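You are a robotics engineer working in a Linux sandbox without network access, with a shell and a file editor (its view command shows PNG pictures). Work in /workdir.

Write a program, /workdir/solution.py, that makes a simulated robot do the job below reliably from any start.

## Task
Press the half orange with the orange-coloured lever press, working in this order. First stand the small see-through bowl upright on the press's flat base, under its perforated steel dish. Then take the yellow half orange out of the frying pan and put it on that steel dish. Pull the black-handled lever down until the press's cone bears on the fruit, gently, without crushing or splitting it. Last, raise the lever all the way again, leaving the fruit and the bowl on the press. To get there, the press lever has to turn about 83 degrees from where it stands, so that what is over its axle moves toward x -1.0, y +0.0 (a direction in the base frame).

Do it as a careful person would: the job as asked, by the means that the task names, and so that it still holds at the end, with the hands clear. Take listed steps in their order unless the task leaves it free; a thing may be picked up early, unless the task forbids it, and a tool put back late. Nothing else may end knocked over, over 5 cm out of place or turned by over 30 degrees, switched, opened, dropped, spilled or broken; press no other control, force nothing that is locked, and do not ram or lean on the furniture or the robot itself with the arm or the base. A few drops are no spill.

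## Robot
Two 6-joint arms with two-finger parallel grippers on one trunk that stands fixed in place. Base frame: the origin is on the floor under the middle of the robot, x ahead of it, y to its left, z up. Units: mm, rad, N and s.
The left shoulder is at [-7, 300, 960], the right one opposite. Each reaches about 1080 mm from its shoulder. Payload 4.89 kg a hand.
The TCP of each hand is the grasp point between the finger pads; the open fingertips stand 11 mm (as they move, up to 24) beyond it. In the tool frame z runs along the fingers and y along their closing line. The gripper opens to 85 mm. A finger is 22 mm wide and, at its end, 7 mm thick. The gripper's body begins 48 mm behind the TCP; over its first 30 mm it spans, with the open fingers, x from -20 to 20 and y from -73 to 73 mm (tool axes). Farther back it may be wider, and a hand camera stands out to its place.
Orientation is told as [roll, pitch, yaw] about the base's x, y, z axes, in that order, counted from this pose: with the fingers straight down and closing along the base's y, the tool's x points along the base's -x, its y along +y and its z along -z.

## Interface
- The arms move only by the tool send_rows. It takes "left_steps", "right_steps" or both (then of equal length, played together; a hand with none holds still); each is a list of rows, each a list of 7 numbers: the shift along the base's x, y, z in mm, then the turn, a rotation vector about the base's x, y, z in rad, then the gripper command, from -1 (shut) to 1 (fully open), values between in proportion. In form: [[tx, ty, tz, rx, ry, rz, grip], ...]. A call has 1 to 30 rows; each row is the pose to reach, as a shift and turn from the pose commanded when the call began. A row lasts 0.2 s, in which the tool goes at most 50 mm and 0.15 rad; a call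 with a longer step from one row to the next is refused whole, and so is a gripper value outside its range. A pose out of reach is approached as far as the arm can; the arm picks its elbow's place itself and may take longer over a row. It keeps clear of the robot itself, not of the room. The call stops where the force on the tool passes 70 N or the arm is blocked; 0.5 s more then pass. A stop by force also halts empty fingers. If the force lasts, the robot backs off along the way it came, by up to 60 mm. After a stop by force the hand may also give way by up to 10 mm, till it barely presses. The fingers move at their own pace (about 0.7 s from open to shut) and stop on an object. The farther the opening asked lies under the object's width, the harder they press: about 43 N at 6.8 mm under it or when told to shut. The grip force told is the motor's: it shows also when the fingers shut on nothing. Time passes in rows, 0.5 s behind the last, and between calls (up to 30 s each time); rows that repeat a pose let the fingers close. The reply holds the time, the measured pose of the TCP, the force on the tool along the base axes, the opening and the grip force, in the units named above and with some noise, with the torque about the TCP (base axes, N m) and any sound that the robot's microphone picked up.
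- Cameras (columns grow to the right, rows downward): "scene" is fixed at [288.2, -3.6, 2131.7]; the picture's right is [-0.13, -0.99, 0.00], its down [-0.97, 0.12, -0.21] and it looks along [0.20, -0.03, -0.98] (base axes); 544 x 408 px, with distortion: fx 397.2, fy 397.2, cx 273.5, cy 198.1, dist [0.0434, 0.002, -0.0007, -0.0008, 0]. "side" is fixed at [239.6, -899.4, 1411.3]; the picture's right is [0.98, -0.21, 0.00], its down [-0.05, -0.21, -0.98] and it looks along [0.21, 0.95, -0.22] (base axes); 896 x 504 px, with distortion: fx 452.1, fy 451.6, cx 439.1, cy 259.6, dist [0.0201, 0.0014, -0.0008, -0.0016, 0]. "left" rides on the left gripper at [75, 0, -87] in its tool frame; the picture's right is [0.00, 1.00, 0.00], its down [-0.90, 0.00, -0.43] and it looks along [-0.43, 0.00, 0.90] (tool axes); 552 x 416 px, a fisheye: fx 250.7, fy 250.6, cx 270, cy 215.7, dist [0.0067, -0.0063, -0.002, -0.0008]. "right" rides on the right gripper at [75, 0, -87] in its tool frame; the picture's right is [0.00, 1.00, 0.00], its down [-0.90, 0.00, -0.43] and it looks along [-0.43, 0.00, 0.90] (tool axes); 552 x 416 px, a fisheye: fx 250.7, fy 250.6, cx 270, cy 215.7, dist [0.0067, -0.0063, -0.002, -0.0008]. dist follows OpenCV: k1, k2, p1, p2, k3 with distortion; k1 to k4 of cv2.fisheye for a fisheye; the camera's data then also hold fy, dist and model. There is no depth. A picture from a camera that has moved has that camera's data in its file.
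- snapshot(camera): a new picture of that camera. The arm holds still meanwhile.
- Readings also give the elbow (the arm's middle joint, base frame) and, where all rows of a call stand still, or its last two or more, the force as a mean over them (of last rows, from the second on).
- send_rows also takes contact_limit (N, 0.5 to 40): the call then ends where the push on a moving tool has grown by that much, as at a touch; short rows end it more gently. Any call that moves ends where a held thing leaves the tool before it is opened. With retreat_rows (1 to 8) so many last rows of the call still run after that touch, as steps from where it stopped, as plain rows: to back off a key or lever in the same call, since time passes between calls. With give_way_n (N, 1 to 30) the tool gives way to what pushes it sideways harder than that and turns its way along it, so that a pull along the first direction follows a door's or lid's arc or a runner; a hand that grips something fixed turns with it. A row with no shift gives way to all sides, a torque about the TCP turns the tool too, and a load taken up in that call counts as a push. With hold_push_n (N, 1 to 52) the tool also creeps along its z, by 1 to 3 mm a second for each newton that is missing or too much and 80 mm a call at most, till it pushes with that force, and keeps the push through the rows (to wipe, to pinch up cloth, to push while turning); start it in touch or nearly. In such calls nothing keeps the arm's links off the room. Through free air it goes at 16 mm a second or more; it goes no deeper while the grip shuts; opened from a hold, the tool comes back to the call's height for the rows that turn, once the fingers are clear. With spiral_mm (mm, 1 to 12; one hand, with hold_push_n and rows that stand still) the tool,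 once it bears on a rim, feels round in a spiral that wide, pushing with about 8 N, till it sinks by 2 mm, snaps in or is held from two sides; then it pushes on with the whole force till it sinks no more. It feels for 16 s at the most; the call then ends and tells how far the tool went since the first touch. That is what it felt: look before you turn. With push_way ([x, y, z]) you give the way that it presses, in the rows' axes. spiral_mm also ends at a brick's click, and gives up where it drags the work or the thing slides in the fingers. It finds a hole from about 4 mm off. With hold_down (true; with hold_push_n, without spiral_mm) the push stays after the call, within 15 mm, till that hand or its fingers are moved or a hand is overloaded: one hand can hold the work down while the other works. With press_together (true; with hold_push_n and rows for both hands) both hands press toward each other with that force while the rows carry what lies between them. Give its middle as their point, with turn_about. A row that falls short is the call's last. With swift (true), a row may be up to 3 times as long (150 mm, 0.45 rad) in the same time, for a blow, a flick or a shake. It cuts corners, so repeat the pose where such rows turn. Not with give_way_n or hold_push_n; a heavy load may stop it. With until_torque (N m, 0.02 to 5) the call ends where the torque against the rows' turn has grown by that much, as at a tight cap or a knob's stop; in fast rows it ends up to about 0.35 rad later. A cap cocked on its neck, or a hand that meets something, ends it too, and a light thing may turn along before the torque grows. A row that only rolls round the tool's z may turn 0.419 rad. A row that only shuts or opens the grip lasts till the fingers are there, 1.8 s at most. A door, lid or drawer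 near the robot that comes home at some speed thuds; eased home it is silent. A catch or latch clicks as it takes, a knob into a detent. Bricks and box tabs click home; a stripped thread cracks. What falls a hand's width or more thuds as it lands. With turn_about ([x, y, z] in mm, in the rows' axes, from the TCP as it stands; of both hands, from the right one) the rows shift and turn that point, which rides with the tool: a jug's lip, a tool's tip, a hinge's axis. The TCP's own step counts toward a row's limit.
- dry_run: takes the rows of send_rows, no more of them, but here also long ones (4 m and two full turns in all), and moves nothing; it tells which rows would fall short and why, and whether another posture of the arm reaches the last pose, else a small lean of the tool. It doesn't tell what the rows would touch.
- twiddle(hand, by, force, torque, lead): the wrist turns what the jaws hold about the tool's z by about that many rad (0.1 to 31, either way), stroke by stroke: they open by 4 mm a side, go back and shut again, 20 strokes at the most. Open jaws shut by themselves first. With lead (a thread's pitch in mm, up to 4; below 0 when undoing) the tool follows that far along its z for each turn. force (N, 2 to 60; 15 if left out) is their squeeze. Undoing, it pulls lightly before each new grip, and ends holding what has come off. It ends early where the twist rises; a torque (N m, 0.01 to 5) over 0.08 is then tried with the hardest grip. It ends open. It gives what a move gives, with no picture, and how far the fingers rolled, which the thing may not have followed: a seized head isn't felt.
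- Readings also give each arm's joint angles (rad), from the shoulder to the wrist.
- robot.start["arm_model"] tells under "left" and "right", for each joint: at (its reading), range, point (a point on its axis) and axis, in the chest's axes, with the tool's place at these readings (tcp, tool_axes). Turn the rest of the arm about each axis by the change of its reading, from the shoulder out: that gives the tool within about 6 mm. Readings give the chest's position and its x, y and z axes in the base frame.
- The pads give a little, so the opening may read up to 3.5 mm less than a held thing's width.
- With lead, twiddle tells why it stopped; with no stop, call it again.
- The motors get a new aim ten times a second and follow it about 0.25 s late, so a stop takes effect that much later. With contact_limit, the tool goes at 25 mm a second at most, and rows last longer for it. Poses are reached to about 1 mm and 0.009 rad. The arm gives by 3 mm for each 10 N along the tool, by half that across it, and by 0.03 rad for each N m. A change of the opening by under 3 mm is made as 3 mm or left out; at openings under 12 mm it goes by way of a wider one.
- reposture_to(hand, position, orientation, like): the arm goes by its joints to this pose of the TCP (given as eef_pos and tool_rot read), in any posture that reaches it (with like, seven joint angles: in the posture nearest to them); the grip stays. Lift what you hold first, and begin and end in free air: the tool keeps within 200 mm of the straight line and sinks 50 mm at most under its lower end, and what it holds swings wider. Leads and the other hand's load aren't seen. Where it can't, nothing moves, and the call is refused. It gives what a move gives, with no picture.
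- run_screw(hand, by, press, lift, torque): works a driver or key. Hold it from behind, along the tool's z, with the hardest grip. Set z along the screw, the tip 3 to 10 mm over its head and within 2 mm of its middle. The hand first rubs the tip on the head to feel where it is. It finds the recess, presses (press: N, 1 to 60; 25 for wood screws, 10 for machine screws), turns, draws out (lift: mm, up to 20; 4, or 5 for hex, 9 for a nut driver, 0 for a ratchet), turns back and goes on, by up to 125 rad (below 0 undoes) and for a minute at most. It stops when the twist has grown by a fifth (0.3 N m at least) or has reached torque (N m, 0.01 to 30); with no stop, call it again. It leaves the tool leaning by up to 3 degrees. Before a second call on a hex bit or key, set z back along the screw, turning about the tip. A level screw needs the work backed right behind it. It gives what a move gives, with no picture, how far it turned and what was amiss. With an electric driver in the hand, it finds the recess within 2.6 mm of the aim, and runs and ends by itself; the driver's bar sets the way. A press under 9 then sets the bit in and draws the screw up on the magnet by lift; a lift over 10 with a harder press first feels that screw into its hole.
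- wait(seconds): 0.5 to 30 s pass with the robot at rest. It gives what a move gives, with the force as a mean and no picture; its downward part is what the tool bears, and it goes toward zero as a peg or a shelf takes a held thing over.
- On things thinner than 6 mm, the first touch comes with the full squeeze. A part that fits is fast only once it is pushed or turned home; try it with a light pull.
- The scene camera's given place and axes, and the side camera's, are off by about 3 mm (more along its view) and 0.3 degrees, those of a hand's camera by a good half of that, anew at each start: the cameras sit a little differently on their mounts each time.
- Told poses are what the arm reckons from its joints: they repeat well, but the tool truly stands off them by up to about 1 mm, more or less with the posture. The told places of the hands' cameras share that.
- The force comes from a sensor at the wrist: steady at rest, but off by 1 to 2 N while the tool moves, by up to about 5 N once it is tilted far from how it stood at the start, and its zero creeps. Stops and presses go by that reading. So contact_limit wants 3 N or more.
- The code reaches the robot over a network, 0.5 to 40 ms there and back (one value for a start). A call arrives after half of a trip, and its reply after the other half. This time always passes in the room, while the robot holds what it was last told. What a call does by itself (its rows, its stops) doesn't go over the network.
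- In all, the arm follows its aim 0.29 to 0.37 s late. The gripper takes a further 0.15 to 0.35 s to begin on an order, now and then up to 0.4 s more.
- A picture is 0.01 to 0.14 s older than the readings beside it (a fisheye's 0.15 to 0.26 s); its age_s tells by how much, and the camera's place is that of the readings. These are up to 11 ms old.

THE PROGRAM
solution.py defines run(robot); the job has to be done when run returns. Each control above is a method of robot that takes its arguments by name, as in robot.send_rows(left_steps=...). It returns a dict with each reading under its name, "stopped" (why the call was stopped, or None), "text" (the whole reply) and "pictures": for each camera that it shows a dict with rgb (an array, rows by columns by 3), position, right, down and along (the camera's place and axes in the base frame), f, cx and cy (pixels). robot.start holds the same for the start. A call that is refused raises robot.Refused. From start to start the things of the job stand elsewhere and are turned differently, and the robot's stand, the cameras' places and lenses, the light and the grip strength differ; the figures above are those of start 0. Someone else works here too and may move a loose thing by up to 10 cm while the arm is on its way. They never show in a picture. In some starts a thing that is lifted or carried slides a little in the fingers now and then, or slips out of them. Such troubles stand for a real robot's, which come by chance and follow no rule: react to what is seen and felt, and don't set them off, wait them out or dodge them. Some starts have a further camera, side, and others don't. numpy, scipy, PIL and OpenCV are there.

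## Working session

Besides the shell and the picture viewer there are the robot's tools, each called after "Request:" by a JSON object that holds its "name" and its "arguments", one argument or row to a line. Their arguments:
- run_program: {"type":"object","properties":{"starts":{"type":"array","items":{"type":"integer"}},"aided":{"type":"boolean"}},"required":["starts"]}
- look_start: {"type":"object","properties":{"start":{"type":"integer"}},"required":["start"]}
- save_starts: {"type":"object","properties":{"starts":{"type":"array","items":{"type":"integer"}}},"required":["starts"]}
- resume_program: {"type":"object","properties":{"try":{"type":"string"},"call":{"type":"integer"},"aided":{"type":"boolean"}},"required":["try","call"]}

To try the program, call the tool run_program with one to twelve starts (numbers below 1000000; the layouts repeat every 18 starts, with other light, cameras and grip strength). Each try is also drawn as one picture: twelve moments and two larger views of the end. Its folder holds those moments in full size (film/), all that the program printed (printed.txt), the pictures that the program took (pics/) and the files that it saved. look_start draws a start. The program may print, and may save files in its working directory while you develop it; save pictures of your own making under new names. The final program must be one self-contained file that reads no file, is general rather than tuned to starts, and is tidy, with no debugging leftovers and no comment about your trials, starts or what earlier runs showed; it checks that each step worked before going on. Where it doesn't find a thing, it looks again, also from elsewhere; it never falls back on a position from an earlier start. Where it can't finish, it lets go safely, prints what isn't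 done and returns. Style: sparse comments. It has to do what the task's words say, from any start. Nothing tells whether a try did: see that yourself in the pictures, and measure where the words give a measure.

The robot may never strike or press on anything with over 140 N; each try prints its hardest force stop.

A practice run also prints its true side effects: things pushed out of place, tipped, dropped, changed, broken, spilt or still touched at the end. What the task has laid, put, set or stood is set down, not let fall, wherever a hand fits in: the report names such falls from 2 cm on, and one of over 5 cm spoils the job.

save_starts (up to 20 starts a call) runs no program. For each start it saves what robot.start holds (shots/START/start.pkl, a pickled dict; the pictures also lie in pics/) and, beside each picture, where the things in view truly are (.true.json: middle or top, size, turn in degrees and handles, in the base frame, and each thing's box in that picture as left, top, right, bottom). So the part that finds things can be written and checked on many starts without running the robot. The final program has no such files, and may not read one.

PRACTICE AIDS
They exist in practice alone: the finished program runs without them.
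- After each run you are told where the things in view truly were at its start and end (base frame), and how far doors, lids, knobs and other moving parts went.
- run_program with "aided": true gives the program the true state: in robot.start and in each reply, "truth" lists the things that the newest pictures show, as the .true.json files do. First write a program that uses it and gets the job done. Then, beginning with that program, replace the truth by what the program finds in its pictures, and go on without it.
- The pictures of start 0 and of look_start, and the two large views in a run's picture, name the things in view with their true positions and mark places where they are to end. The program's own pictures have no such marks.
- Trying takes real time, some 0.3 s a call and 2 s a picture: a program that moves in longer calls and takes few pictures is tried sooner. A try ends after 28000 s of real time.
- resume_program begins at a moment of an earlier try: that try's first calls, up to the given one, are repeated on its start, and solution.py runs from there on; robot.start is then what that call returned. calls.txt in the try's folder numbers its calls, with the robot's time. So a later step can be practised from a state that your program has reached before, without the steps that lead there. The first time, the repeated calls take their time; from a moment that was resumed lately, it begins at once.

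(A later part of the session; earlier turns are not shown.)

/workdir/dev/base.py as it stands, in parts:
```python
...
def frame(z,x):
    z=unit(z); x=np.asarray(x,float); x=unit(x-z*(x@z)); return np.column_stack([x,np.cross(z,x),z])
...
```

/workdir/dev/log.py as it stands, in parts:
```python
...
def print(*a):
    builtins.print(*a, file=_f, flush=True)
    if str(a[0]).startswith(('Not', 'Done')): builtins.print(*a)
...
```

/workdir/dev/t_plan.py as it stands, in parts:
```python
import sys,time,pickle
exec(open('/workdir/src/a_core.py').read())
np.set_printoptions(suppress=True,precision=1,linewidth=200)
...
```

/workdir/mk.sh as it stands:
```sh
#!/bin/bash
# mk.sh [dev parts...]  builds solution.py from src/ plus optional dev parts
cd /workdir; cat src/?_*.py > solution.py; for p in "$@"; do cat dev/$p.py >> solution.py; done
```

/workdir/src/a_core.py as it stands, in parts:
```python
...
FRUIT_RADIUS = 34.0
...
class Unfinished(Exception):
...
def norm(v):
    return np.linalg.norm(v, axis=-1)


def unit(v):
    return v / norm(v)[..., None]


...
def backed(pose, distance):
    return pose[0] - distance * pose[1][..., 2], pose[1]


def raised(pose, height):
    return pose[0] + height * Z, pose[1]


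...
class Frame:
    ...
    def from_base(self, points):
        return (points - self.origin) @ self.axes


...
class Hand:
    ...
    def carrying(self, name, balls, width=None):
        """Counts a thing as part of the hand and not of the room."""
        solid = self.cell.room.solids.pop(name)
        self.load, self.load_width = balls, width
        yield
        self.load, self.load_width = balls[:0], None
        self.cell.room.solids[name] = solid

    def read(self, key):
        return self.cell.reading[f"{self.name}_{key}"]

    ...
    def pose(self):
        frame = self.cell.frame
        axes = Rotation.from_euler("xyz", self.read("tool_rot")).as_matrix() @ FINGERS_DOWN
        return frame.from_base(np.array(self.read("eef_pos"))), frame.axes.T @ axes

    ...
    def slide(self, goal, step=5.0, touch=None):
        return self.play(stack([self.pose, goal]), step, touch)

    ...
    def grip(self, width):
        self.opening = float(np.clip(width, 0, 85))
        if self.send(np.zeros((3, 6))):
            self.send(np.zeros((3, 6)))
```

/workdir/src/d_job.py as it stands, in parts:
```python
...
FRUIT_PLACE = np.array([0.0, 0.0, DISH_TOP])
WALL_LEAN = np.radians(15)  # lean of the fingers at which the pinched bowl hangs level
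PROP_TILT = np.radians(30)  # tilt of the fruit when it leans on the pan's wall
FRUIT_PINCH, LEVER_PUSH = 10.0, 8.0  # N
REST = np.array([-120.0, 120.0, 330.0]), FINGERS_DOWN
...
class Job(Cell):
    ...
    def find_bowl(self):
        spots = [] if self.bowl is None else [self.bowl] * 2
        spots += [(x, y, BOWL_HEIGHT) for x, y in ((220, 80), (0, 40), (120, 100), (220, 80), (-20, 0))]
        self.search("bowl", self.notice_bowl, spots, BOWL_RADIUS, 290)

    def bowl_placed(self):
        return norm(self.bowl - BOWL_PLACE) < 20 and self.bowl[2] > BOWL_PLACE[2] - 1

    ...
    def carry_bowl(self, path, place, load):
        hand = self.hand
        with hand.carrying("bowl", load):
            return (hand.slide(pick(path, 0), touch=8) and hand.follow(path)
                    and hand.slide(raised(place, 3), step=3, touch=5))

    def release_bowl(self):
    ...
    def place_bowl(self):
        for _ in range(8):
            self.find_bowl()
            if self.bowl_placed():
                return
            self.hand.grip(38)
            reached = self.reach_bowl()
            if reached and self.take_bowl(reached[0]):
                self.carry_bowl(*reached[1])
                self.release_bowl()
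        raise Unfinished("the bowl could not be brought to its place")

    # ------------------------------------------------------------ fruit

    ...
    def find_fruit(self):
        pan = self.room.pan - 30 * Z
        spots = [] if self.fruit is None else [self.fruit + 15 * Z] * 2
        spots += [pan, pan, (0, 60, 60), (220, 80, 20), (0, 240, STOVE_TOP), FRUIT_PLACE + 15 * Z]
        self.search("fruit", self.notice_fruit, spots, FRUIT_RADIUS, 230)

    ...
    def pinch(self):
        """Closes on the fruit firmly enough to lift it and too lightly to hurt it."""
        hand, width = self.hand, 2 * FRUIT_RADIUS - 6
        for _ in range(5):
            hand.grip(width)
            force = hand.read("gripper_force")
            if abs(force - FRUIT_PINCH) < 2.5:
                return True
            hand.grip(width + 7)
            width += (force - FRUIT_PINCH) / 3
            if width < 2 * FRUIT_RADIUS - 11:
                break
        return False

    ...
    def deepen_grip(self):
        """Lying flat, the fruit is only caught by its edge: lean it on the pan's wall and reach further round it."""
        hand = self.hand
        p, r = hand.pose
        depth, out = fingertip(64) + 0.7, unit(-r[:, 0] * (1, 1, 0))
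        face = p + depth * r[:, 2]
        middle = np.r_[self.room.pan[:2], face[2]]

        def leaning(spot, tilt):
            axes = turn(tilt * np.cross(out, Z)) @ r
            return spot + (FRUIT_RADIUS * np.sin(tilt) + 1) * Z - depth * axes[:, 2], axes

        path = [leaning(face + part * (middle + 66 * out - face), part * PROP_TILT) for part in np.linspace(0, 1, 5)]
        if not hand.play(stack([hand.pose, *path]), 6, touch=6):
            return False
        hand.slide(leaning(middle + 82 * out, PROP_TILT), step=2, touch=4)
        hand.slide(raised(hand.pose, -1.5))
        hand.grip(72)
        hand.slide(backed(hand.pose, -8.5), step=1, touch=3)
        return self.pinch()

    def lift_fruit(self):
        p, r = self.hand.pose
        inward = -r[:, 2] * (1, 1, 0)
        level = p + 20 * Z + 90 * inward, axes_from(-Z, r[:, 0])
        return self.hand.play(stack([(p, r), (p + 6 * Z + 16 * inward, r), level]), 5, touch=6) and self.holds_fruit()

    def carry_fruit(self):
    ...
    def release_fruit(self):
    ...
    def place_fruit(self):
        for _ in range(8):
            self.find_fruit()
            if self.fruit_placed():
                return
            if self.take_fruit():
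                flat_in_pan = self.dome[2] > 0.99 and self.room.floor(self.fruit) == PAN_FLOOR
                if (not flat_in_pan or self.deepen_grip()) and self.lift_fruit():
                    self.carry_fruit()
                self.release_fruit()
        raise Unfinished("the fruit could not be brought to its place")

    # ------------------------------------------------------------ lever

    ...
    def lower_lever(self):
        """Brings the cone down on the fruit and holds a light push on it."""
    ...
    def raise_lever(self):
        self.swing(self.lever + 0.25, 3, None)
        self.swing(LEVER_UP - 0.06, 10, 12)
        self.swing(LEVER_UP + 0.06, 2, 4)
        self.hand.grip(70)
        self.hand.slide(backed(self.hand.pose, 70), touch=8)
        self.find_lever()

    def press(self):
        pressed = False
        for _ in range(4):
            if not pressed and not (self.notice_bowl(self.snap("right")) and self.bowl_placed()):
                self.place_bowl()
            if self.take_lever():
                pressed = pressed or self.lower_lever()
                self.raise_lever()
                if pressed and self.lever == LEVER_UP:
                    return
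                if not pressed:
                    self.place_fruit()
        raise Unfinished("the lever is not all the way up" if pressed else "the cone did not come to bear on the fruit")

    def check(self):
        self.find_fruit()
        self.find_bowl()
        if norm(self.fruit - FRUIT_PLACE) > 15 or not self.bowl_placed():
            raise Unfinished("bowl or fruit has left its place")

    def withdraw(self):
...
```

Request:
{"name": "run_program", "arguments": {
  "starts": [0,13],
  "aided": true
}}

```text
start 0: the program ran to its end; ended at 337 s after 176 calls; force stops 0; side effects: none; picture: runs/021_start0/film.png
truly, at the start (base frame, mm): clear bowl middle [787.0, -49.0, 883.0], turned 98.0 degrees; press foot top [535.0, -160.0, 874.0], turned -90.0 degrees; orange half middle [650.0, 115.0, 1005.0], turned 0.0 degrees; press dish top [540.0, -160.0, 1032.0], turned -90.0 degrees; press lever middle [627.0, -160.0, 1221.0], turned to 95.0 degrees (shut 0.0, open 95.0); ginger root middle [663.0, -289.0, 1574.0], turned 60.0 degrees; steel plate middle [700.0, -300.0, 1570.0], turned 0.0 degrees; yellow-rimmed sieve middle [700.0, -334.0, 1610.0], turned -90.0 degrees
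truly, at the end (base frame, mm): clear bowl middle [787.0, -49.0, 883.0], turned 98.0 degrees; press foot top [535.0, -160.0, 874.0], turned -90.0 degrees; orange half middle [677.0, 90.0, 1005.0], turned 9.0 degrees; press dish top [540.0, -160.0, 1032.0], turned -90.0 degrees; press lever middle [627.0, -160.0, 1221.0], turned to 95.0 degrees (shut 0.0, open 95.0); frying pan middle [609.0, 158.0, 1016.0], turned 141.0 degrees; right stove knob middle [475.0, 155.0, 911.0], turned to 0.0 degrees (shut 0.0, open 160.0); citrus press middle [555.0, -160.0, 976.0], turned -90.0 degrees; salt bowl lid middle [822.0, -195.0, 939.0], turned 0.0 degrees; salt bowl middle [822.0, -195.0, 891.0], turned 0.0 degrees
truly, parts that move: press lever turns from 0 (shut) to 95 (open) degrees: 95 at the start, 95 to 95 on the way, 95 at the end; right stove knob turns from 0 (shut) to 160 (open) degrees: 0 at the start, 0 to 0 on the way, 0 at the end; big red cooker switch turns from 0 (shut) to 22 (open) degrees: 0 at the start, 0 to 0 on the way, 0 at the end

start 13: the program ran to its end; ended at 382 s after 201 calls; force stops 0; side effects: none; picture: runs/021_start13/film.png
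truly, at the start (base frame, mm): clear bowl middle [855.0, -72.0, 883.0], turned 0.0 degrees; press foot top [585.0, -160.0, 874.0], turned -90.0 degrees; orange half middle [700.0, 115.0, 1005.0], turned 0.0 degrees; press dish top [590.0, -160.0, 1032.0], turned -90.0 degrees; press lever middle [677.0, -160.0, 1221.0], turned to 95.0 degrees (shut 0.0, open 95.0); ginger root middle [713.0, -289.0, 1574.0], turned 60.0 degrees
truly, at the end (base frame, mm): clear bowl middle [855.0, -72.0, 883.0], turned 0.0 degrees; press foot top [585.0, -160.0, 874.0], turned -90.0 degrees; orange half middle [722.0, 91.0, 1005.0], turned -9.0 degrees; press dish top [590.0, -160.0, 1032.0], turned -90.0 degrees; press lever middle [677.0, -160.0, 1221.0], turned to 95.0 degrees (shut 0.0, open 95.0); frying pan middle [656.0, 164.0, 1016.0], turned 142.0 degrees; right stove knob middle [525.0, 155.0, 911.0], turned to 0.0 degrees (shut 0.0, open 160.0); citrus press middle [605.0, -160.0, 976.0], turned -90.0 degrees; salt bowl lid middle [872.0, -195.0, 939.0], turned 0.0 degrees; salt bowl middle [872.0, -195.0, 891.0], turned 0.0 degrees
truly, parts that move: press lever turns from 0 (shut) to 95 (open) degrees: 95 at the start, 95 to 95 on the way, 95 at the end; right stove knob turns from 0 (shut) to 160 (open) degrees: 0 at the start, 0 to 0 on the way, 0 at the end; big red cooker switch turns from 0 (shut) to 22 (open) degrees: 0 at the start, 0 to 0 on the way, 0 at the end
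```

```bash
cd /workdir && for s in 0 13; do echo == $s; grep -E "STATE" runs/021_start$s/log.txt | cut -c7-170; done
```

```text
== 0
===== (38, 84, 7, 18) 62.0
pinched tilt 0 tool [-0.7 -0.7  1.8] pan [ 51.8 320.5] F [0.2 0.5 2.3] 64.4 10.5
propped tilt 36 tool [-0.8 -0.4  1.9] pan [ 54.8 320.5] F [2.1 0.7 2.3] 64.4 10.6
loose tilt 35 tool [-1.4 -0.4  1.1] pan [ 54.8 320.5] F [1.5 0.8 2.2] 69.7 0.0
pushed tilt 35 tool [-4.2 -0.9 -5.9] pan [ 54.8 320.5] F [1.1 1.1 1.8] 69.7 0.1
deep True tilt 35 tool [-4.2 -0.1 -5.1] pan [ 54.8 320.5] F [0.5 0.9 2.9] 65.2 10.3
up tilt 4 tool [-5.1 -0.6 -4.5] pan [ 54.8 320.5] F [ 0.7  0.1 -0.9] 65.2 10.2
===== (42, 87, 7, 15) 62.0
pinched tilt 0 tool [-0.2 -0.   1.8] pan [ 54.8 321.5] F [ 0.2 -0.8  2.6] 64.4 11.0
propped tilt 39 tool [-1.3  0.2  2.5] pan [ 55.8 322.5] F [1.9 1.1 2.9] 64.4 9.9
loose tilt 37 tool [-1.4  0.3  2.3] pan [ 55.8 322.5] F [1.4 1.  2.3] 69.7 0.0
pushed tilt 37 tool [-5.2  0.5 -5. ] pan [ 55.8 322.5] F [1.6 1.3 2.4] 69.7 0.0
deep True tilt 37 tool [-4.9 -0.1 -4.5] pan [ 56.8 322.5] F [1.  1.7 3.4] 65.2 10.6
up tilt 5 tool [-5.2  0.3 -4.6] pan [ 56.8 322.5] F [ 0.3  0.6 -0.9] 65.2 9.7
===== (38, 84, 7, 18) 62.0
pinched tilt 0 tool [-0.3  0.1  1.7] pan [ 56.8 322.5] F [-0.1  0.   2. ] 64.4 10.9
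propped tilt 36 tool [-0.9 -0.3  2.1] pan [ 59.8 322.5] F [1.8 1.  2.6] 64.4 10.4
loose tilt 0 tool [23.4  0.7  4.1] pan [ 59.8 322.5] F [1.5 0.7 1.9] 69.7 0.1
pushed tilt 0 tool [20.6  1.  -3.4] pan [ 59.8 322.5] F [1.3 0.8 1.9] 69.7 0.0
deep False tilt 0 tool [20.6  1.  -3.4] pan [ 59.8 322.5] F [1.3 0.8 1.8] 65.5 0.1
===== (42, 87, 7, 15) 62.0
pinched tilt 0 tool [-0.5 -0.4  2.1] pan [ 60.8 320.5] F [0.3 1.  2.3] 64.1 10.8
propped tilt 40 tool [-0.1 -0.3  2.3] pan [ 60.8 320.5] F [1.1 1.1 1.8] 64.1 10.7
loose tilt 40 tool [-1.  -0.3  1.4] pan [ 60.8 320.5] F [1.3 1.1 2. ] 69.7 0.0
pushed tilt 40 tool [-5.7  0.5 -3.4] pan [ 62.8 320.5] F [0.6 0.3 2.8] 69.7 0.3
deep True tilt 40 tool [-6.9  0.7 -2.3] pan [ 63.8 321.5] F [0.3 0.8 2.5] 64.8 9.2
up tilt 2 tool [-7.5  0.  -2.9] pan [ 63.8 321.5] F [ 0.2 -0.1 -1.2] 64.8 9.3
===== (38, 84, 7, 18) 62.0
pinched tilt 0 tool [-0.8 -0.2  1.9] pan [ 63.8 321.5] F [-0.2  0.1  2.6] 64.4 8.7
propped tilt 36 tool [-1.2  0.2  2.2] pan [ 65.8 320.5] F [1.7 1.1 1.9] 64.4 8.4
loose tilt 36 tool [-2.   0.3  1.5] pan [ 65.8 320.5] F [1.4 1.1 1.9] 68.8 0.0
pushed tilt 36 tool [-4.6  0.5 -5.3] pan [ 65.8 320.5] F [1.1 0.7 2.1] 68.8 0.1
deep True tilt 36 tool [-4.4  0.3 -4.9] pan [ 65.8 320.5] F [0.4 0.7 3.1] 64.8 9.0
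up tilt 2 tool [-4.7 -0.1 -5. ] pan [ 65.8 320.5] F [ 0.4 -0.2 -0.9] 64.8 8.3
===== (42, 87, 7, 15) 61.0
pinched tilt 0 tool [-0.6  0.2  1.9] pan [ 66.8 318.5] F [0.2 0.6 1.9] 64.1 10.8
propped tilt 39 tool [-1.3  0.1  2.4] pan [ 68.8 317.5] F [2.  0.7 3.3] 63.5 10.1
loose tilt 38 tool [-1.3  0.1  2.3] pan [ 68.8 317.5] F [1.5 0.9 2.5] 68.4 0.1
pushed tilt 38 tool [-4.9  0.  -4.1] pan [ 68.8 317.5] F [1.1 1.2 2.3] 68.4 0.1
deep True tilt 38 tool [-5.2  0.1 -3.1] pan [ 68.8 317.5] F [0.7 1.4 3.5] 64.1 11.7
up tilt 5 tool [-5.8 -0.1 -4. ] pan [ 68.8 317.5] F [ 0.  0. -1.] 64.1 11.2
== 13
===== (38, 84, 7, 18) 61.0
pinched tilt 0 tool [-0.1 -0.1  1.1] pan [ 51.9 321.5] F [-0.5  0.   2.1] 64.5 9.2
propped tilt 35 tool [-1.7 -0.4  3.2] pan [ 54.9 322.5] F [-0.5  0.3  3.1] 63.9 8.0
loose tilt 35 tool [-1.7 -0.4  3.2] pan [ 54.9 322.5] F [-0.6  0.1  0.2] 68.4 0.1
pushed tilt 35 tool [-4.4 -0.5 -6.8] pan [ 54.9 322.5] F [-0.   0.2  0.5] 68.4 0.1
deep True tilt 34 tool [-4.8  0.2 -5.3] pan [ 55.9 321.5] F [-0.8  0.7  2.1] 65.1 10.3
up tilt 6 tool [-3.7  0.6 -4.5] pan [ 55.9 321.5] F [-0.3 -0.  -1.1] 64.8 10.9
===== (42, 87, 7, 15) 61.0
pinched tilt 0 tool [ 0.4 -0.7  1.1] pan [ 55.9 321.5] F [-0.6  0.1  1.8] 64.8 9.5
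propped tilt 40 tool [-1.1 -0.1  0.7] pan [ 56.9 321.5] F [-0.2  0.1  0.2] 64.5 8.9
loose tilt 38 tool [-1.8 -0.1  1.4] pan [ 56.9 321.5] F [-0.6  0.2  0.1] 68.1 0.0
pushed tilt 37 tool [-4.9 -0.5 -7. ] pan [ 56.9 321.5] F [0.2 0.2 0. ] 68.1 0.1
deep True tilt 37 tool [-5.4 -0.  -5.3] pan [ 56.9 321.5] F [-0.6 -0.2  1.2] 65.1 10.6
up tilt 6 tool [-4.7 -0.6 -5.3] pan [ 56.9 321.5] F [-0.2  0.5 -1.1] 65.1 10.2
===== (38, 84, 7, 18) 60.96666666666667
pinched tilt 0 tool [-0.9 -0.3  1. ] pan [ 57.9 321.5] F [-1.2 -0.1  2. ] 64.5 9.3
propped tilt 36 tool [-1.6 -0.8  0.9] pan [ 58.9 321.5] F [-0.7 -0.1 -0.2] 64.5 9.2
loose tilt 36 tool [-1.8 -0.9  0.4] pan [ 58.9 321.5] F [-0.9  0.1  0.1] 68.1 0.0
pushed tilt 36 tool [-4.3 -0.9 -6.8] pan [ 58.9 321.5] F [-0.9  0.5 -0.2] 68.1 0.0
deep True tilt 36 tool [-4.8 -0.4 -6.3] pan [ 58.9 321.5] F [-1.2  0.7  0.7] 64.8 10.7
up tilt 1 tool [-4.6 -0.2 -7. ] pan [ 58.9 321.5] F [-0.7 -0.2 -1. ] 64.8 10.2
===== (42, 87, 7, 15) 62.0
pinched tilt 0 tool [-1.1 -1.   0.7] pan [ 58.9 321.5] F [-1.1  0.   1.9] 64.8 8.6
propped tilt 39 tool [-1.5 -0.5  3.5] pan [ 59.9 321.5] F [-1.3  0.9  3.5] 63.6 5.6
loose tilt 39 tool [-1.5 -0.5  3.5] pan [ 59.9 321.5] F [-1.5  0.6  0.3] 69.6 0.1
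pushed tilt 39 tool [-6.3 -0.7 -5.5] pan [ 59.9 321.5] F [-1.1  0.4  0.1] 69.6 0.0
deep True tilt 39 tool [-7.   0.  -4.6] pan [ 59.9 321.5] F [-1.8  0.3  0.5] 64.5 11.0
up tilt 3 tool [-5.6 -0.5 -4.5] pan [ 59.9 321.5] F [-0.6  0.1 -1. ] 64.5 10.6
===== (38, 84, 7, 18) 60.733333333333334
pinched tilt 0 tool [-0.8 -0.1  1. ] pan [ 60.9 320.5] F [-1.1  0.2  2.4] 63.9 10.4
propped tilt 36 tool [-1.8 -0.   0.9] pan [ 61.9 320.5] F [-1.4  0.4  0.4] 63.6 9.0
loose tilt 37 tool [-1.9 -0.   0.7] pan [ 61.9 320.5] F [-1.1  0.5  0.5] 68.4 0.0
pushed tilt 37 tool [-4.4  0.5 -6.1] pan [ 61.9 320.5] F [-0.5  0.1 -0.1] 68.4 0.1
deep True tilt 36 tool [-4.4 -1.  -6.2] pan [ 61.9 320.5] F [-0.9  0.4  0.6] 64.5 9.7
up tilt 2 tool [-3.2 -0.5 -6.2] pan [ 61.9 320.5] F [-0.5  0.2 -0.6] 64.5 9.9
===== (42, 87, 7, 15) 60.06666666666667
pinched tilt 0 tool [-0.1 -0.7  1.3] pan [ 62.9 324.5] F [-0.5  0.5  2.8] 63.6 11.0
propped tilt 40 tool [-1.1 -1.   1.3] pan [ 65.9 323.5] F [-0.9  0.7  0.1] 63.6 10.8
loose tilt 36 tool [-1.3 -1.   2.8] pan [ 65.9 323.5] F [-1.2  0.3  0.6] 67.2 0.1
pushed tilt 36 tool [-5.1 -0.4 -4.6] pan [ 65.9 323.5] F [-1.   0.1  0.3] 67.2 0.6
deep True tilt 36 tool [-4.9 -1.  -4.5] pan [ 65.9 323.5] F [-1.   0.6  0.8] 64.5 10.5
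up tilt 6 tool [-4.4 -0.7 -4. ] pan [ 65.9 323.5] F [-0.9  0.2 -0.4] 64.5 10.0
```

```bash
cd /workdir && python - <<'EOF'
import re
s=open('src/d_job.py').read()
def rep(a,b):
    global s
    assert s.count(a)==1,(s.count(a),a)
    s=s.replace(a,b)
rep("PROP_TILT = np.radians(30)","PROP_TILT = np.radians(38)")
rep("FRUIT_PINCH, LEVER_PUSH = 10.0, 8.0","FRUIT_PINCH, LEVER_PUSH = 11.0, 8.0")
rep("""        hand.slide(leaning(middle + 82 * out, PROP_TILT), step=2, touch=4)
        hand.slide(raised(hand.pose, -1.5))
        hand.grip(72)
        hand.slide(backed(hand.pose, -8.5), step=1, touch=3)
""","""        hand.slide(leaning(middle + 84 * out, PROP_TILT), step=2, touch=4)
        hand.slide(raised(hand.pose, -2.5))
        hand.grip(2 * FRUIT_RADIUS + 1)
        hand.slide((hand.pose[0] + 2.5 * out - 8 * Z, hand.pose[1]), step=1, touch=4)
""")
rep("""                self.carry_bowl(*reached[1])
                self.release_bowl()
""","""                try:
                    self.carry_bowl(*reached[1])
                finally:
                    self.release_bowl()
""")
rep("""                if (not flat_in_pan or self.deepen_grip()) and self.lift_fruit():
                    self.carry_fruit()
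                self.release_fruit()
""","""                try:
                    if (not flat_in_pan or self.deepen_grip()) and self.lift_fruit():
                        self.carry_fruit()
                finally:
                    self.release_fruit()
""")
rep("""                pressed = pressed or self.lower_lever()
                self.raise_lever()
""","""                try:
                    pressed = pressed or self.lower_lever()
                finally:
                    self.raise_lever()
""")
rep("""        if norm(self.fruit - FRUIT_PLACE) > 15 or not self.bowl_placed():
            raise Unfinished("bowl or fruit has left its place")
""","""        if norm(self.fruit - FRUIT_PLACE) > 15:
            self.place_fruit()
        self.place_bowl()
""")
rep("""        self.find_fruit()
        self.find_bowl()
        if norm""","""        self.find_fruit()
        if norm""")
rep("hand, width = self.hand, 2 * FRUIT_RADIUS - 6\n","hand, width = self.hand, 2 * FRUIT_RADIUS - 6.5\n")
open('src/d_job.py','w').write(s)
s=open('src/a_core.py').read()
rep("""        yield
        self.load, self.load_width = balls[:0], None
        self.cell.room.solids[name] = solid
""","""        try:
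            yield
        finally:
            self.load, self.load_width = balls[:0], None
            self.cell.room.solids[name] = solid
""")
open('src/a_core.py','w').write(s)
s=open('dev/log.py').read()
rep("    return v\ndef send","""    if who in ('carry_fruit',) and 'orange half' in T: print('  HELD', (self.frame.from_base(np.array(T['orange half']['centre'])) - self.hand.pose[0]) @ self.hand.pose[1], T['orange half']['tilt'])
    return v\ndef send""")
open('dev/log.py','w').write(s)
EOF
./mk.sh log
```

```text
(no output)
```

Request:
{"name": "run_program", "arguments": {
  "starts": [6,7,12,21,22,23,24,25,26,27,28,29],
  "aided": true
}}

```text
start 6: the program ran to its end; ended at 231 s after 91 calls; force stops 0; side effects: none; picture: runs/022_start6/film.png
truly, at the start (base frame, mm): clear bowl middle [782.0, -1.0, 883.0], turned -175.0 degrees; press foot top [535.0, -110.0, 874.0], turned -90.0 degrees; orange half middle [650.0, 165.0, 1005.0], turned 0.0 degrees; press dish top [540.0, -110.0, 1032.0], turned -90.0 degrees; press lever middle [627.0, -110.0, 1221.0], turned to 95.0 degrees (shut 0.0, open 95.0); ginger root middle [663.0, -239.0, 1574.0], turned 60.0 degrees; steel plate middle [700.0, -250.0, 1570.0], turned 0.0 degrees; yellow-rimmed sieve middle [700.0, -284.0, 1610.0], turned -90.0 degrees
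truly, at the end (base frame, mm): clear bowl middle [528.0, -111.0, 897.0], turned 136.0 degrees; press foot top [535.0, -110.0, 874.0], turned -90.0 degrees; orange half middle [537.0, -105.0, 1048.0], turned -47.0 degrees; press dish top [540.0, -110.0, 1032.0], turned -90.0 degrees; press lever middle [627.0, -110.0, 1221.0], turned to 95.0 degrees (shut 0.0, open 95.0); citrus press middle [555.0, -110.0, 976.0], turned -90.0 degrees; frying pan middle [595.0, 211.0, 1016.0], turned 142.0 degrees; right stove knob middle [475.0, 205.0, 911.0], turned to 0.0 degrees (shut 0.0, open 160.0); salt bowl lid middle [822.0, -145.0, 939.0], turned 0.0 degrees; salt bowl middle [822.0, -145.0, 891.0], turned 0.0 degrees
truly, parts that move: press lever turns from 0 (shut) to 95 (open) degrees: 95 at the start, 8.9 to 95 on the way, 95 at the end; right stove knob turns from 0 (shut) to 160 (open) degrees: 0 at the start, 0 to 0 on the way, 0 at the end

start 7: the program ran to its end; ended at 222 s after 86 calls; force stops 0; side effects: none; picture: runs/022_start7/film.png
truly, at the start (base frame, mm): clear bowl middle [771.0, -104.0, 883.0], turned 98.0 degrees; press foot top [535.0, -210.0, 874.0], turned -90.0 degrees; orange half middle [650.0, 65.0, 1005.0], turned 0.0 degrees; press dish top [540.0, -210.0, 1032.0], turned -90.0 degrees; press lever middle [627.0, -210.0, 1221.0], turned to 95.0 degrees (shut 0.0, open 95.0); glass pot lid middle [655.0, 492.0, 1123.0], turned 0.0 degrees; frying pan middle [592.0, 112.0, 1016.0], turned 141.0 degrees; black pot middle [655.0, 492.0, 1044.0], turned 55.0 degrees; right stove knob middle [475.0, 105.0, 911.0], turned to 0.0 degrees (shut 0.0, open 160.0); left stove knob middle [475.0, 540.0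, 911.0], turned to 0.0 degrees (shut 0.0, open 160.0); big red cooker switch middle [874.0, 395.0, 1416.0], turned to 0.0 degrees (shut 0.0, open 22.0); steel plate middle [700.0, -350.0, 1570.0], turned 0.0 degrees; yellow-rimmed sieve middle [700.0, -384.0, 1610.0], turned -90.0 degrees; small red socket switch middle [874.0, 437.0, 1432.0], turned to 0.0 degrees (shut 0.0, open 22.0)
truly, at the end (base frame, mm): clear bowl middle [527.0, -210.0, 897.0], turned 55.0 degrees; press foot top [535.0, -210.0, 874.0], turned -90.0 degrees; orange half middle [538.0, -211.0, 1048.0], turned -41.0 degrees; press dish top [540.0, -210.0, 1032.0], turned -90.0 degrees; press lever middle [627.0, -210.0, 1221.0], turned to 95.0 degrees (shut 0.0, open 95.0); citrus press middle [555.0, -210.0, 976.0], turned -90.0 degrees; frying pan middle [593.0, 113.0, 1016.0], turned 141.0 degrees; right stove knob middle [475.0, 105.0, 911.0], turned to 0.0 degrees (shut 0.0, open 160.0); salt bowl lid middle [822.0, -245.0, 939.0], turned 0.0 degrees; salt bowl middle [822.0, -245.0, 891.0], turned 0.0 degrees
truly, parts that move: press lever turns from 0 (shut) to 95 (open) degrees: 95 at the start, 9.2 to 95 on the way, 95 at the end; right stove knob turns from 0 (shut) to 160 (open) degrees: 0 at the start, 0 to 0 on the way, 0 at the end; left stove knob turns from 0 (shut) to 160 (open) degrees: 0 at the start, 0 to 0 on the way, 0 at the end; big red cooker switch turns from 0 (shut) to 22 (open) degrees: 0 at the start, 0 to 0 on the way, 0 at the end; small red socket switch turns from 0 (shut) to 22 (open) degrees: 0 at the start, 0 to 0 on the way, 0 at the end

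start 12: the program ran to its end; ended at 219 s after 84 calls; force stops 0; side effects: none; picture: runs/022_start12/film.png
truly, at the start (base frame, mm): clear bowl middle [805.0, -122.0, 883.0], turned 0.0 degrees; press foot top [535.0, -210.0, 874.0], turned -90.0 degrees; orange half middle [650.0, 65.0, 1005.0], turned 0.0 degrees; press dish top [540.0, -210.0, 1032.0], turned -90.0 degrees; press lever middle [627.0, -210.0, 1221.0], turned to 95.0 degrees (shut 0.0, open 95.0); glass pot lid middle [655.0, 492.0, 1123.0], turned 0.0 degrees; frying pan middle [592.0, 112.0, 1016.0], turned 141.0 degrees; black pot middle [655.0, 492.0, 1044.0], turned 55.0 degrees; right stove knob middle [475.0, 105.0, 911.0], turned to 0.0 degrees (shut 0.0, open 160.0); ginger root middle [663.0, -339.0, 1574.0], turned 60.0 degrees; left stove knob middle [475.0, 540.0, 911.0], turned to 0.0 degrees (shut 0.0, open 160.0); big red cooker switch middle [874.0, 395.0, 1416.0], turned to 0.0 degrees (shut 0.0, open 22.0); steel plate middle [700.0, -350.0, 1570.0], turned 0.0 degrees; small red socket switch middle [874.0, 437.0, 1432.0], turned to 0.0 degrees (shut 0.0, open 22.0); yellow-rimmed sieve middle [700.0, -384.0, 1610.0], turned -90.0 degrees
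truly, at the end (base frame, mm): clear bowl middle [529.0, -210.0, 897.0], turned -33.0 degrees; press foot top [535.0, -210.0, 874.0], turned -90.0 degrees; orange half middle [536.0, -208.0, 1048.0], turned -50.0 degrees; press dish top [540.0, -210.0, 1032.0], turned -90.0 degrees; press lever middle [627.0, -210.0, 1221.0], turned to 95.0 degrees (shut 0.0, open 95.0); citrus press middle [555.0, -210.0, 976.0], turned -90.0 degrees; frying pan middle [593.0, 112.0, 1016.0], turned 141.0 degrees; right stove knob middle [475.0, 105.0, 911.0], turned to 0.0 degrees (shut 0.0, open 160.0); salt bowl lid middle [822.0, -246.0, 939.0], turned 0.0 degrees; salt bowl middle [822.0, -245.0, 891.0], turned 0.0 degrees
truly, parts that move: press lever turns from 0 (shut) to 95 (open) degrees: 95 at the start, 9.1 to 95 on the way, 95 at the end; right stove knob turns from 0 (shut) to 160 (open) degrees: 0 at the start, 0 to 0 on the way, 0 at the end; left stove knob turns from 0 (shut) to 160 (open) degrees: 0 at the start, 0 to 0 on the way, 0 at the end; big red cooker switch turns from 0 (shut) to 22 (open) degrees: 0 at the start, 0 to 0 on the way, 0 at the end; small red socket switch turns from 0 (shut) to 22 (open) degrees: 0 at the start, 0 to 0 on the way, 0 at the end

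start 21: the program ran to its end; ended at 261 s after 108 calls; force stops 0; side effects: none; picture: runs/022_start21/film.png
truly, at the start (base frame, mm): clear bowl middle [763.0, -4.0, 883.0], turned 2.0 degrees; press foot top [535.0, -110.0, 874.0], turned -90.0 degrees; orange half middle [650.0, 165.0, 1005.0], turned 0.0 degrees; press dish top [540.0, -110.0, 1032.0], turned -90.0 degrees; press lever middle [627.0, -110.0, 1221.0], turned to 95.0 degrees (shut 0.0, open 95.0); steel plate middle [700.0, -250.0, 1570.0], turned 0.0 degrees; yellow-rimmed sieve middle [700.0, -284.0, 1610.0], turned -90.0 degrees
truly, at the end (base frame, mm): clear bowl middle [527.0, -107.0, 897.0], turned -36.0 degrees; press foot top [535.0, -110.0, 874.0], turned -90.0 degrees; orange half middle [537.0, -108.0, 1048.0], turned -39.0 degrees; press dish top [540.0, -110.0, 1032.0], turned -90.0 degrees; press lever middle [627.0, -110.0, 1221.0], turned to 95.0 degrees (shut 0.0, open 95.0); citrus press middle [555.0, -110.0, 976.0], turned -90.0 degrees; frying pan middle [598.0, 210.0, 1016.0], turned 141.0 degrees; right stove knob middle [475.0, 205.0, 911.0], turned to 0.0 degrees (shut 0.0, open 160.0); salt bowl lid middle [822.0, -145.0, 939.0], turned 0.0 degrees; salt bowl middle [822.0, -145.0, 891.0], turned 0.0 degrees
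truly, parts that move: press lever turns from 0 (shut) to 95 (open) degrees: 95 at the start, 9.1 to 95 on the way, 95 at the end; right stove knob turns from 0 (shut) to 160 (open) degrees: 0 at the start, 0 to 0 on the way, 0 at the end; big red cooker switch turns from 0 (shut) to 22 (open) degrees: 0 at the start, 0 to 0 on the way, 0 at the end

start 22: the program ran to its end; ended at 216 s after 83 calls; force stops 0; side effects: none; picture: runs/022_start22/film.png
truly, at the start (base frame, mm): clear bowl middle [775.0, -1.0, 883.0], turned 1.0 degrees; press foot top [485.0, -110.0, 874.0], turned -90.0 degrees; orange half middle [600.0, 165.0, 1005.0], turned 0.0 degrees; press dish top [490.0, -110.0, 1032.0], turned -90.0 degrees; press lever middle [577.0, -110.0, 1221.0], turned to 95.0 degrees (shut 0.0, open 95.0); ginger root middle [613.0, -239.0, 1574.0], turned 60.0 degrees; steel plate middle [650.0, -250.0, 1570.0], turned 0.0 degrees; yellow-rimmed sieve middle [650.0, -284.0, 1610.0], turned -90.0 degrees
truly, at the end (base frame, mm): clear bowl middle [477.0, -108.0, 897.0], turned -40.0 degrees; press foot top [485.0, -110.0, 874.0], turned -90.0 degrees; orange half middle [489.0, -110.0, 1048.0], turned -40.0 degrees; press dish top [490.0, -110.0, 1032.0], turned -90.0 degrees; press lever middle [577.0, -110.0, 1221.0], turned to 95.0 degrees (shut 0.0, open 95.0); citrus press middle [505.0, -110.0, 976.0], turned -90.0 degrees; frying pan middle [544.0, 214.0, 1016.0], turned 141.0 degrees; right stove knob middle [425.0, 205.0, 911.0], turned to 0.0 degrees (shut 0.0, open 160.0); salt bowl lid middle [772.0, -145.0, 939.0], turned 0.0 degrees; salt bowl middle [772.0, -145.0, 891.0], turned 0.0 degrees
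truly, parts that move: press lever turns from 0 (shut) to 95 (open) degrees: 95 at the start, 9.3 to 95 on the way, 95 at the end; right stove knob turns from 0 (shut) to 160 (open) degrees: 0 at the start, 0 to 0 on the way, 0 at the end

start 23: the program ran to its end; ended at 225 s after 90 calls; force stops 0; side effects: none; picture: runs/022_start23/film.png
truly, at the start (base frame, mm): clear bowl middle [774.0, 1.0, 883.0], turned 102.0 degrees; press foot top [485.0, -110.0, 874.0], turned -90.0 degrees; orange half middle [600.0, 165.0, 1005.0], turned 0.0 degrees; press dish top [490.0, -110.0, 1032.0], turned -90.0 degrees; press lever middle [577.0, -110.0, 1221.0], turned to 95.0 degrees (shut 0.0, open 95.0); ginger root middle [613.0, -239.0, 1574.0], turned 60.0 degrees; steel plate middle [650.0, -250.0, 1570.0], turned 0.0 degrees; yellow-rimmed sieve middle [650.0, -284.0, 1610.0], turned -90.0 degrees
truly, at the end (base frame, mm): clear bowl middle [478.0, -107.0, 897.0], turned 63.0 degrees; press foot top [485.0, -110.0, 874.0], turned -90.0 degrees; orange half middle [487.0, -109.0, 1048.0], turned -39.0 degrees; press dish top [490.0, -110.0, 1032.0], turned -90.0 degrees; press lever middle [577.0, -110.0, 1221.0], turned to 95.0 degrees (shut 0.0, open 95.0); citrus press middle [505.0, -110.0, 976.0], turned -90.0 degrees; frying pan middle [544.0, 210.0, 1016.0], turned 141.0 degrees; right stove knob middle [425.0, 205.0, 911.0], turned to 0.0 degrees (shut 0.0, open 160.0); salt bowl lid middle [772.0, -145.0, 939.0], turned 0.0 degrees; salt bowl middle [772.0, -145.0, 891.0], turned 0.0 degrees
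truly, parts that move: press lever turns from 0 (shut) to 95 (open) degrees: 95 at the start, 9 to 95 on the way, 95 at the end; right stove knob turns from 0 (shut) to 160 (open) degrees: 0 at the start, 0 to 0 on the way, 0 at the end

start 24: the program ran to its end; ended at 245 s after 114 calls; force stops 0; side effects: none; picture: runs/022_start24/film.png
truly, at the start (base frame, mm): clear bowl middle [782.0, -1.0, 883.0], turned -175.0 degrees; press foot top [535.0, -110.0, 874.0], turned -90.0 degrees; orange half middle [650.0, 165.0, 1005.0], turned 0.0 degrees; press dish top [540.0, -110.0, 1032.0], turned -90.0 degrees; press lever middle [627.0, -110.0, 1221.0], turned to 95.0 degrees (shut 0.0, open 95.0); ginger root middle [663.0, -239.0, 1574.0], turned 60.0 degrees; steel plate middle [700.0, -250.0, 1570.0], turned 0.0 degrees; yellow-rimmed sieve middle [700.0, -284.0, 1610.0], turned -90.0 degrees
truly, at the end (base frame, mm): clear bowl middle [528.0, -109.0, 897.0], turned 133.0 degrees; press foot top [535.0, -110.0, 874.0], turned -90.0 degrees; orange half middle [539.0, -111.0, 1048.0], turned -40.0 degrees; press dish top [540.0, -110.0, 1032.0], turned -90.0 degrees; press lever middle [627.0, -110.0, 1221.0], turned to 95.0 degrees (shut 0.0, open 95.0); citrus press middle [555.0, -110.0, 976.0], turned -90.0 degrees; frying pan middle [594.0, 211.0, 1016.0], turned 141.0 degrees; right stove knob middle [475.0, 205.0, 911.0], turned to 0.0 degrees (shut 0.0, open 160.0); salt bowl lid middle [822.0, -145.0, 939.0], turned 0.0 degrees; salt bowl middle [822.0, -145.0, 891.0], turned 0.0 degrees
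truly, parts that move: press lever turns from 0 (shut) to 95 (open) degrees: 95 at the start, 9.4 to 95 on the way, 95 at the end; right stove knob turns from 0 (shut) to 160 (open) degrees: 0 at the start, 0 to 0 on the way, 0 at the end

start 25: the program ran to its end; ended at 225 s after 89 calls; force stops 0; side effects: none; picture: runs/022_start25/film.png
truly, at the start (base frame, mm): clear bowl middle [771.0, -104.0, 883.0], turned 98.0 degrees; press foot top [535.0, -210.0, 874.0], turned -90.0 degrees; orange half middle [650.0, 65.0, 1005.0], turned 0.0 degrees; press dish top [540.0, -210.0, 1032.0], turned -90.0 degrees; press lever middle [627.0, -210.0, 1221.0], turned to 95.0 degrees (shut 0.0, open 95.0); glass pot lid middle [655.0, 492.0, 1123.0], turned 0.0 degrees; frying pan middle [592.0, 112.0, 1016.0], turned 141.0 degrees; black pot middle [655.0, 492.0, 1044.0], turned 55.0 degrees; right stove knob middle [475.0, 105.0, 911.0], turned to 0.0 degrees (shut 0.0, open 160.0); ginger root middle [663.0, -339.0, 1574.0], turned 60.0 degrees; left stove knob middle [475.0, 540.0, 911.0], turned to 0.0 degrees (shut 0.0, open 160.0); steel plate middle [700.0, -350.0, 1570.0], turned 0.0 degrees; big red cooker switch middle [874.0, 395.0, 1416.0], turned to 0.0 degrees (shut 0.0, open 22.0); yellow-rimmed sieve middle [700.0, -384.0, 1610.0], turned -90.0 degrees; small red socket switch middle [874.0, 437.0, 1432.0], turned to 0.0 degrees (shut 0.0, open 22.0)
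truly, at the end (base frame, mm): clear bowl middle [528.0, -210.0, 897.0], turned 57.0 degrees; press foot top [535.0, -210.0, 874.0], turned -90.0 degrees; orange half middle [540.0, -211.0, 1048.0], turned -40.0 degrees; press dish top [540.0, -210.0, 1032.0], turned -90.0 degrees; press lever middle [627.0, -210.0, 1221.0], turned to 95.0 degrees (shut 0.0, open 95.0); citrus press middle [555.0, -210.0, 976.0], turned -90.0 degrees; frying pan middle [595.0, 115.0, 1016.0], turned 141.0 degrees; right stove knob middle [475.0, 105.0, 911.0], turned to 0.0 degrees (shut 0.0, open 160.0); salt bowl lid middle [822.0, -245.0, 939.0], turned 0.0 degrees; salt bowl middle [822.0, -245.0, 891.0], turned 0.0 degrees
truly, parts that move: press lever turns from 0 (shut) to 95 (open) degrees: 95 at the start, 9.6 to 95 on the way, 95 at the end; right stove knob turns from 0 (shut) to 160 (open) degrees: 0 at the start, 0 to 0 on the way, 0 at the end; left stove knob turns from 0 (shut) to 160 (open) degrees: 0 at the start, 0 to 0 on the way, 0 at the end; big red cooker switch turns from 0 (shut) to 22 (open) degrees: 0 at the start, 0 to 0 on the way, 0 at the end; small red socket switch turns from 0 (shut) to 22 (open) degrees: 0 at the start, 0 to 0 on the way, 0 at the end

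start 26: the program ran to its end; ended at 316 s after 138 calls; force stops 0; side effects: none; picture: runs/022_start26/film.png
truly, at the start (base frame, mm): clear bowl middle [719.0, -5.0, 883.0], turned -7.0 degrees; press foot top [485.0, -110.0, 874.0], turned -90.0 degrees; orange half middle [600.0, 165.0, 1005.0], turned 0.0 degrees; press dish top [490.0, -110.0, 1032.0], turned -90.0 degrees; press lever middle [577.0, -110.0, 1221.0], turned to 95.0 degrees (shut 0.0, open 95.0); ginger root middle [613.0, -239.0, 1574.0], turned 60.0 degrees; steel plate middle [650.0, -250.0, 1570.0], turned 0.0 degrees; yellow-rimmed sieve middle [650.0, -284.0, 1610.0], turned -90.0 degrees
truly, at the end (base frame, mm): clear bowl middle [478.0, -107.0, 897.0], turned -49.0 degrees; press foot top [485.0, -110.0, 874.0], turned -90.0 degrees; orange half middle [486.0, -109.0, 1048.0], turned -41.0 degrees; press dish top [490.0, -110.0, 1032.0], turned -90.0 degrees; press lever middle [577.0, -110.0, 1221.0], turned to 95.0 degrees (shut 0.0, open 95.0); citrus press middle [505.0, -110.0, 976.0], turned -90.0 degrees; frying pan middle [543.0, 212.0, 1016.0], turned 142.0 degrees; right stove knob middle [425.0, 205.0, 911.0], turned to 0.0 degrees (shut 0.0, open 160.0); salt bowl lid middle [772.0, -145.0, 939.0], turned 0.0 degrees; salt bowl middle [772.0, -145.0, 891.0], turned 0.0 degrees
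truly, parts that move: press lever turns from 0 (shut) to 95 (open) degrees: 95 at the start, 9 to 95 on the way, 95 at the end; right stove knob turns from 0 (shut) to 160 (open) degrees: 0 at the start, 0 to 0 on the way, 0 at the end

start 27: the program ran to its end; ended at 216 s after 88 calls; force stops 0; side effects: none; picture: runs/022_start27/film.png
truly, at the start (base frame, mm): clear bowl middle [798.0, -55.0, 883.0], turned 83.0 degrees; press foot top [585.0, -160.0, 874.0], turned -90.0 degrees; orange half middle [700.0, 115.0, 1005.0], turned 0.0 degrees; press dish top [590.0, -160.0, 1032.0], turned -90.0 degrees; press lever middle [677.0, -160.0, 1221.0], turned to 95.0 degrees (shut 0.0, open 95.0); ginger root middle [713.0, -289.0, 1574.0], turned 60.0 degrees; steel plate middle [750.0, -300.0, 1570.0], turned 0.0 degrees
truly, at the end (base frame, mm): clear bowl middle [578.0, -157.0, 897.0], turned 32.0 degrees; press foot top [585.0, -160.0, 874.0], turned -90.0 degrees; orange half middle [588.0, -157.0, 1048.0], turned -40.0 degrees; press dish top [590.0, -160.0, 1032.0], turned -90.0 degrees; press lever middle [677.0, -160.0, 1221.0], turned to 95.0 degrees (shut 0.0, open 95.0); citrus press middle [605.0, -160.0, 976.0], turned -90.0 degrees; frying pan middle [645.0, 161.0, 1016.0], turned 142.0 degrees; right stove knob middle [525.0, 155.0, 911.0], turned to 0.0 degrees (shut 0.0, open 160.0); salt bowl lid middle [872.0, -195.0, 939.0], turned 0.0 degrees; salt bowl middle [872.0, -195.0, 891.0], turned 0.0 degrees
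truly, parts that move: press lever turns from 0 (shut) to 95 (open) degrees: 95 at the start, 9.2 to 95 on the way, 95 at the end; right stove knob turns from 0 (shut) to 160 (open) degrees: 0 at the start, 0 to 0 on the way, 0 at the end

start 28: the program ran to its end; ended at 224 s after 88 calls; force stops 0; side effects: none; picture: runs/022_start28/film.png
truly, at the start (base frame, mm): clear bowl middle [727.0, -53.0, 883.0], turned 163.0 degrees; press foot top [485.0, -160.0, 874.0], turned -90.0 degrees; orange half middle [600.0, 115.0, 1005.0], turned 0.0 degrees; press dish top [490.0, -160.0, 1032.0], turned -90.0 degrees; press lever middle [577.0, -160.0, 1221.0], turned to 95.0 degrees (shut 0.0, open 95.0)
truly, at the end (base frame, mm): clear bowl middle [476.0, -159.0, 897.0], turned 108.0 degrees; press foot top [485.0, -160.0, 874.0], turned -90.0 degrees; orange half middle [488.0, -159.0, 1048.0], turned -40.0 degrees; press dish top [490.0, -160.0, 1032.0], turned -90.0 degrees; press lever middle [577.0, -160.0, 1221.0], turned to 95.0 degrees (shut 0.0, open 95.0); citrus press middle [505.0, -160.0, 976.0], turned -90.0 degrees; frying pan middle [543.0, 163.0, 1016.0], turned 141.0 degrees; right stove knob middle [425.0, 155.0, 911.0], turned to 0.0 degrees (shut 0.0, open 160.0); salt bowl lid middle [772.0, -195.0, 939.0], turned 0.0 degrees; salt bowl middle [772.0, -195.0, 891.0], turned 0.0 degrees
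truly, parts that move: press lever turns from 0 (shut) to 95 (open) degrees: 95 at the start, 9.1 to 95 on the way, 95 at the end; right stove knob turns from 0 (shut) to 160 (open) degrees: 0 at the start, 0 to 0 on the way, 0 at the end

start 29: the program ran to its end; ended at 257 s after 107 calls; force stops 0; side effects: none; picture: runs/022_start29/film.png
truly, at the start (base frame, mm): clear bowl middle [729.0, -63.0, 883.0], turned -179.0 degrees; press foot top [485.0, -160.0, 874.0], turned -90.0 degrees; orange half middle [600.0, 115.0, 1005.0], turned 0.0 degrees; press dish top [490.0, -160.0, 1032.0], turned -90.0 degrees; press lever middle [577.0, -160.0, 1221.0], turned to 95.0 degrees (shut 0.0, open 95.0); frying pan middle [542.0, 162.0, 1016.0], turned 141.0 degrees; glass pot lid middle [605.0, 542.0, 1123.0], turned 0.0 degrees; ginger root middle [613.0, -289.0, 1574.0], turned 60.0 degrees; black pot middle [605.0, 542.0, 1044.0], turned 55.0 degrees; right stove knob middle [425.0, 155.0, 911.0], turned to 0.0 degrees (shut 0.0, open 160.0); steel plate middle [650.0, -300.0, 1570.0], turned 0.0 degrees; yellow-rimmed sieve middle [650.0, -334.0, 1610.0], turned -90.0 degrees; big red cooker switch middle [824.0, 445.0, 1416.0], turned to 0.0 degrees (shut 0.0, open 22.0); small red socket switch middle [824.0, 487.0, 1432.0], turned to 0.0 degrees (shut 0.0, open 22.0)
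truly, at the end (base frame, mm): clear bowl middle [479.0, -157.0, 897.0], turned 141.0 degrees; press foot top [485.0, -160.0, 874.0], turned -90.0 degrees; orange half middle [488.0, -161.0, 1048.0], turned -39.0 degrees; press dish top [490.0, -160.0, 1032.0], turned -90.0 degrees; press lever middle [577.0, -160.0, 1221.0], turned to 95.0 degrees (shut 0.0, open 95.0); citrus press middle [505.0, -160.0, 976.0], turned -90.0 degrees; frying pan middle [544.0, 158.0, 1016.0], turned 141.0 degrees; right stove knob middle [425.0, 155.0, 911.0], turned to 0.0 degrees (shut 0.0, open 160.0); salt bowl lid middle [772.0, -195.0, 939.0], turned 0.0 degrees; salt bowl middle [772.0, -195.0, 891.0], turned 0.0 degrees
truly, parts that move: press lever turns from 0 (shut) to 95 (open) degrees: 95 at the start, 9.1 to 95 on the way, 95 at the end; right stove knob turns from 0 (shut) to 160 (open) degrees: 0 at the start, 0 to 0 on the way, 0 at the end; big red cooker switch turns from 0 (shut) to 22 (open) degrees: 0 at the start, 0 to 0 on the way, 0 at the end; small red socket switch turns from 0 (shut) to 22 (open) degrees: 0 at the start, 0 to 0 on the way, 0 at the end
```

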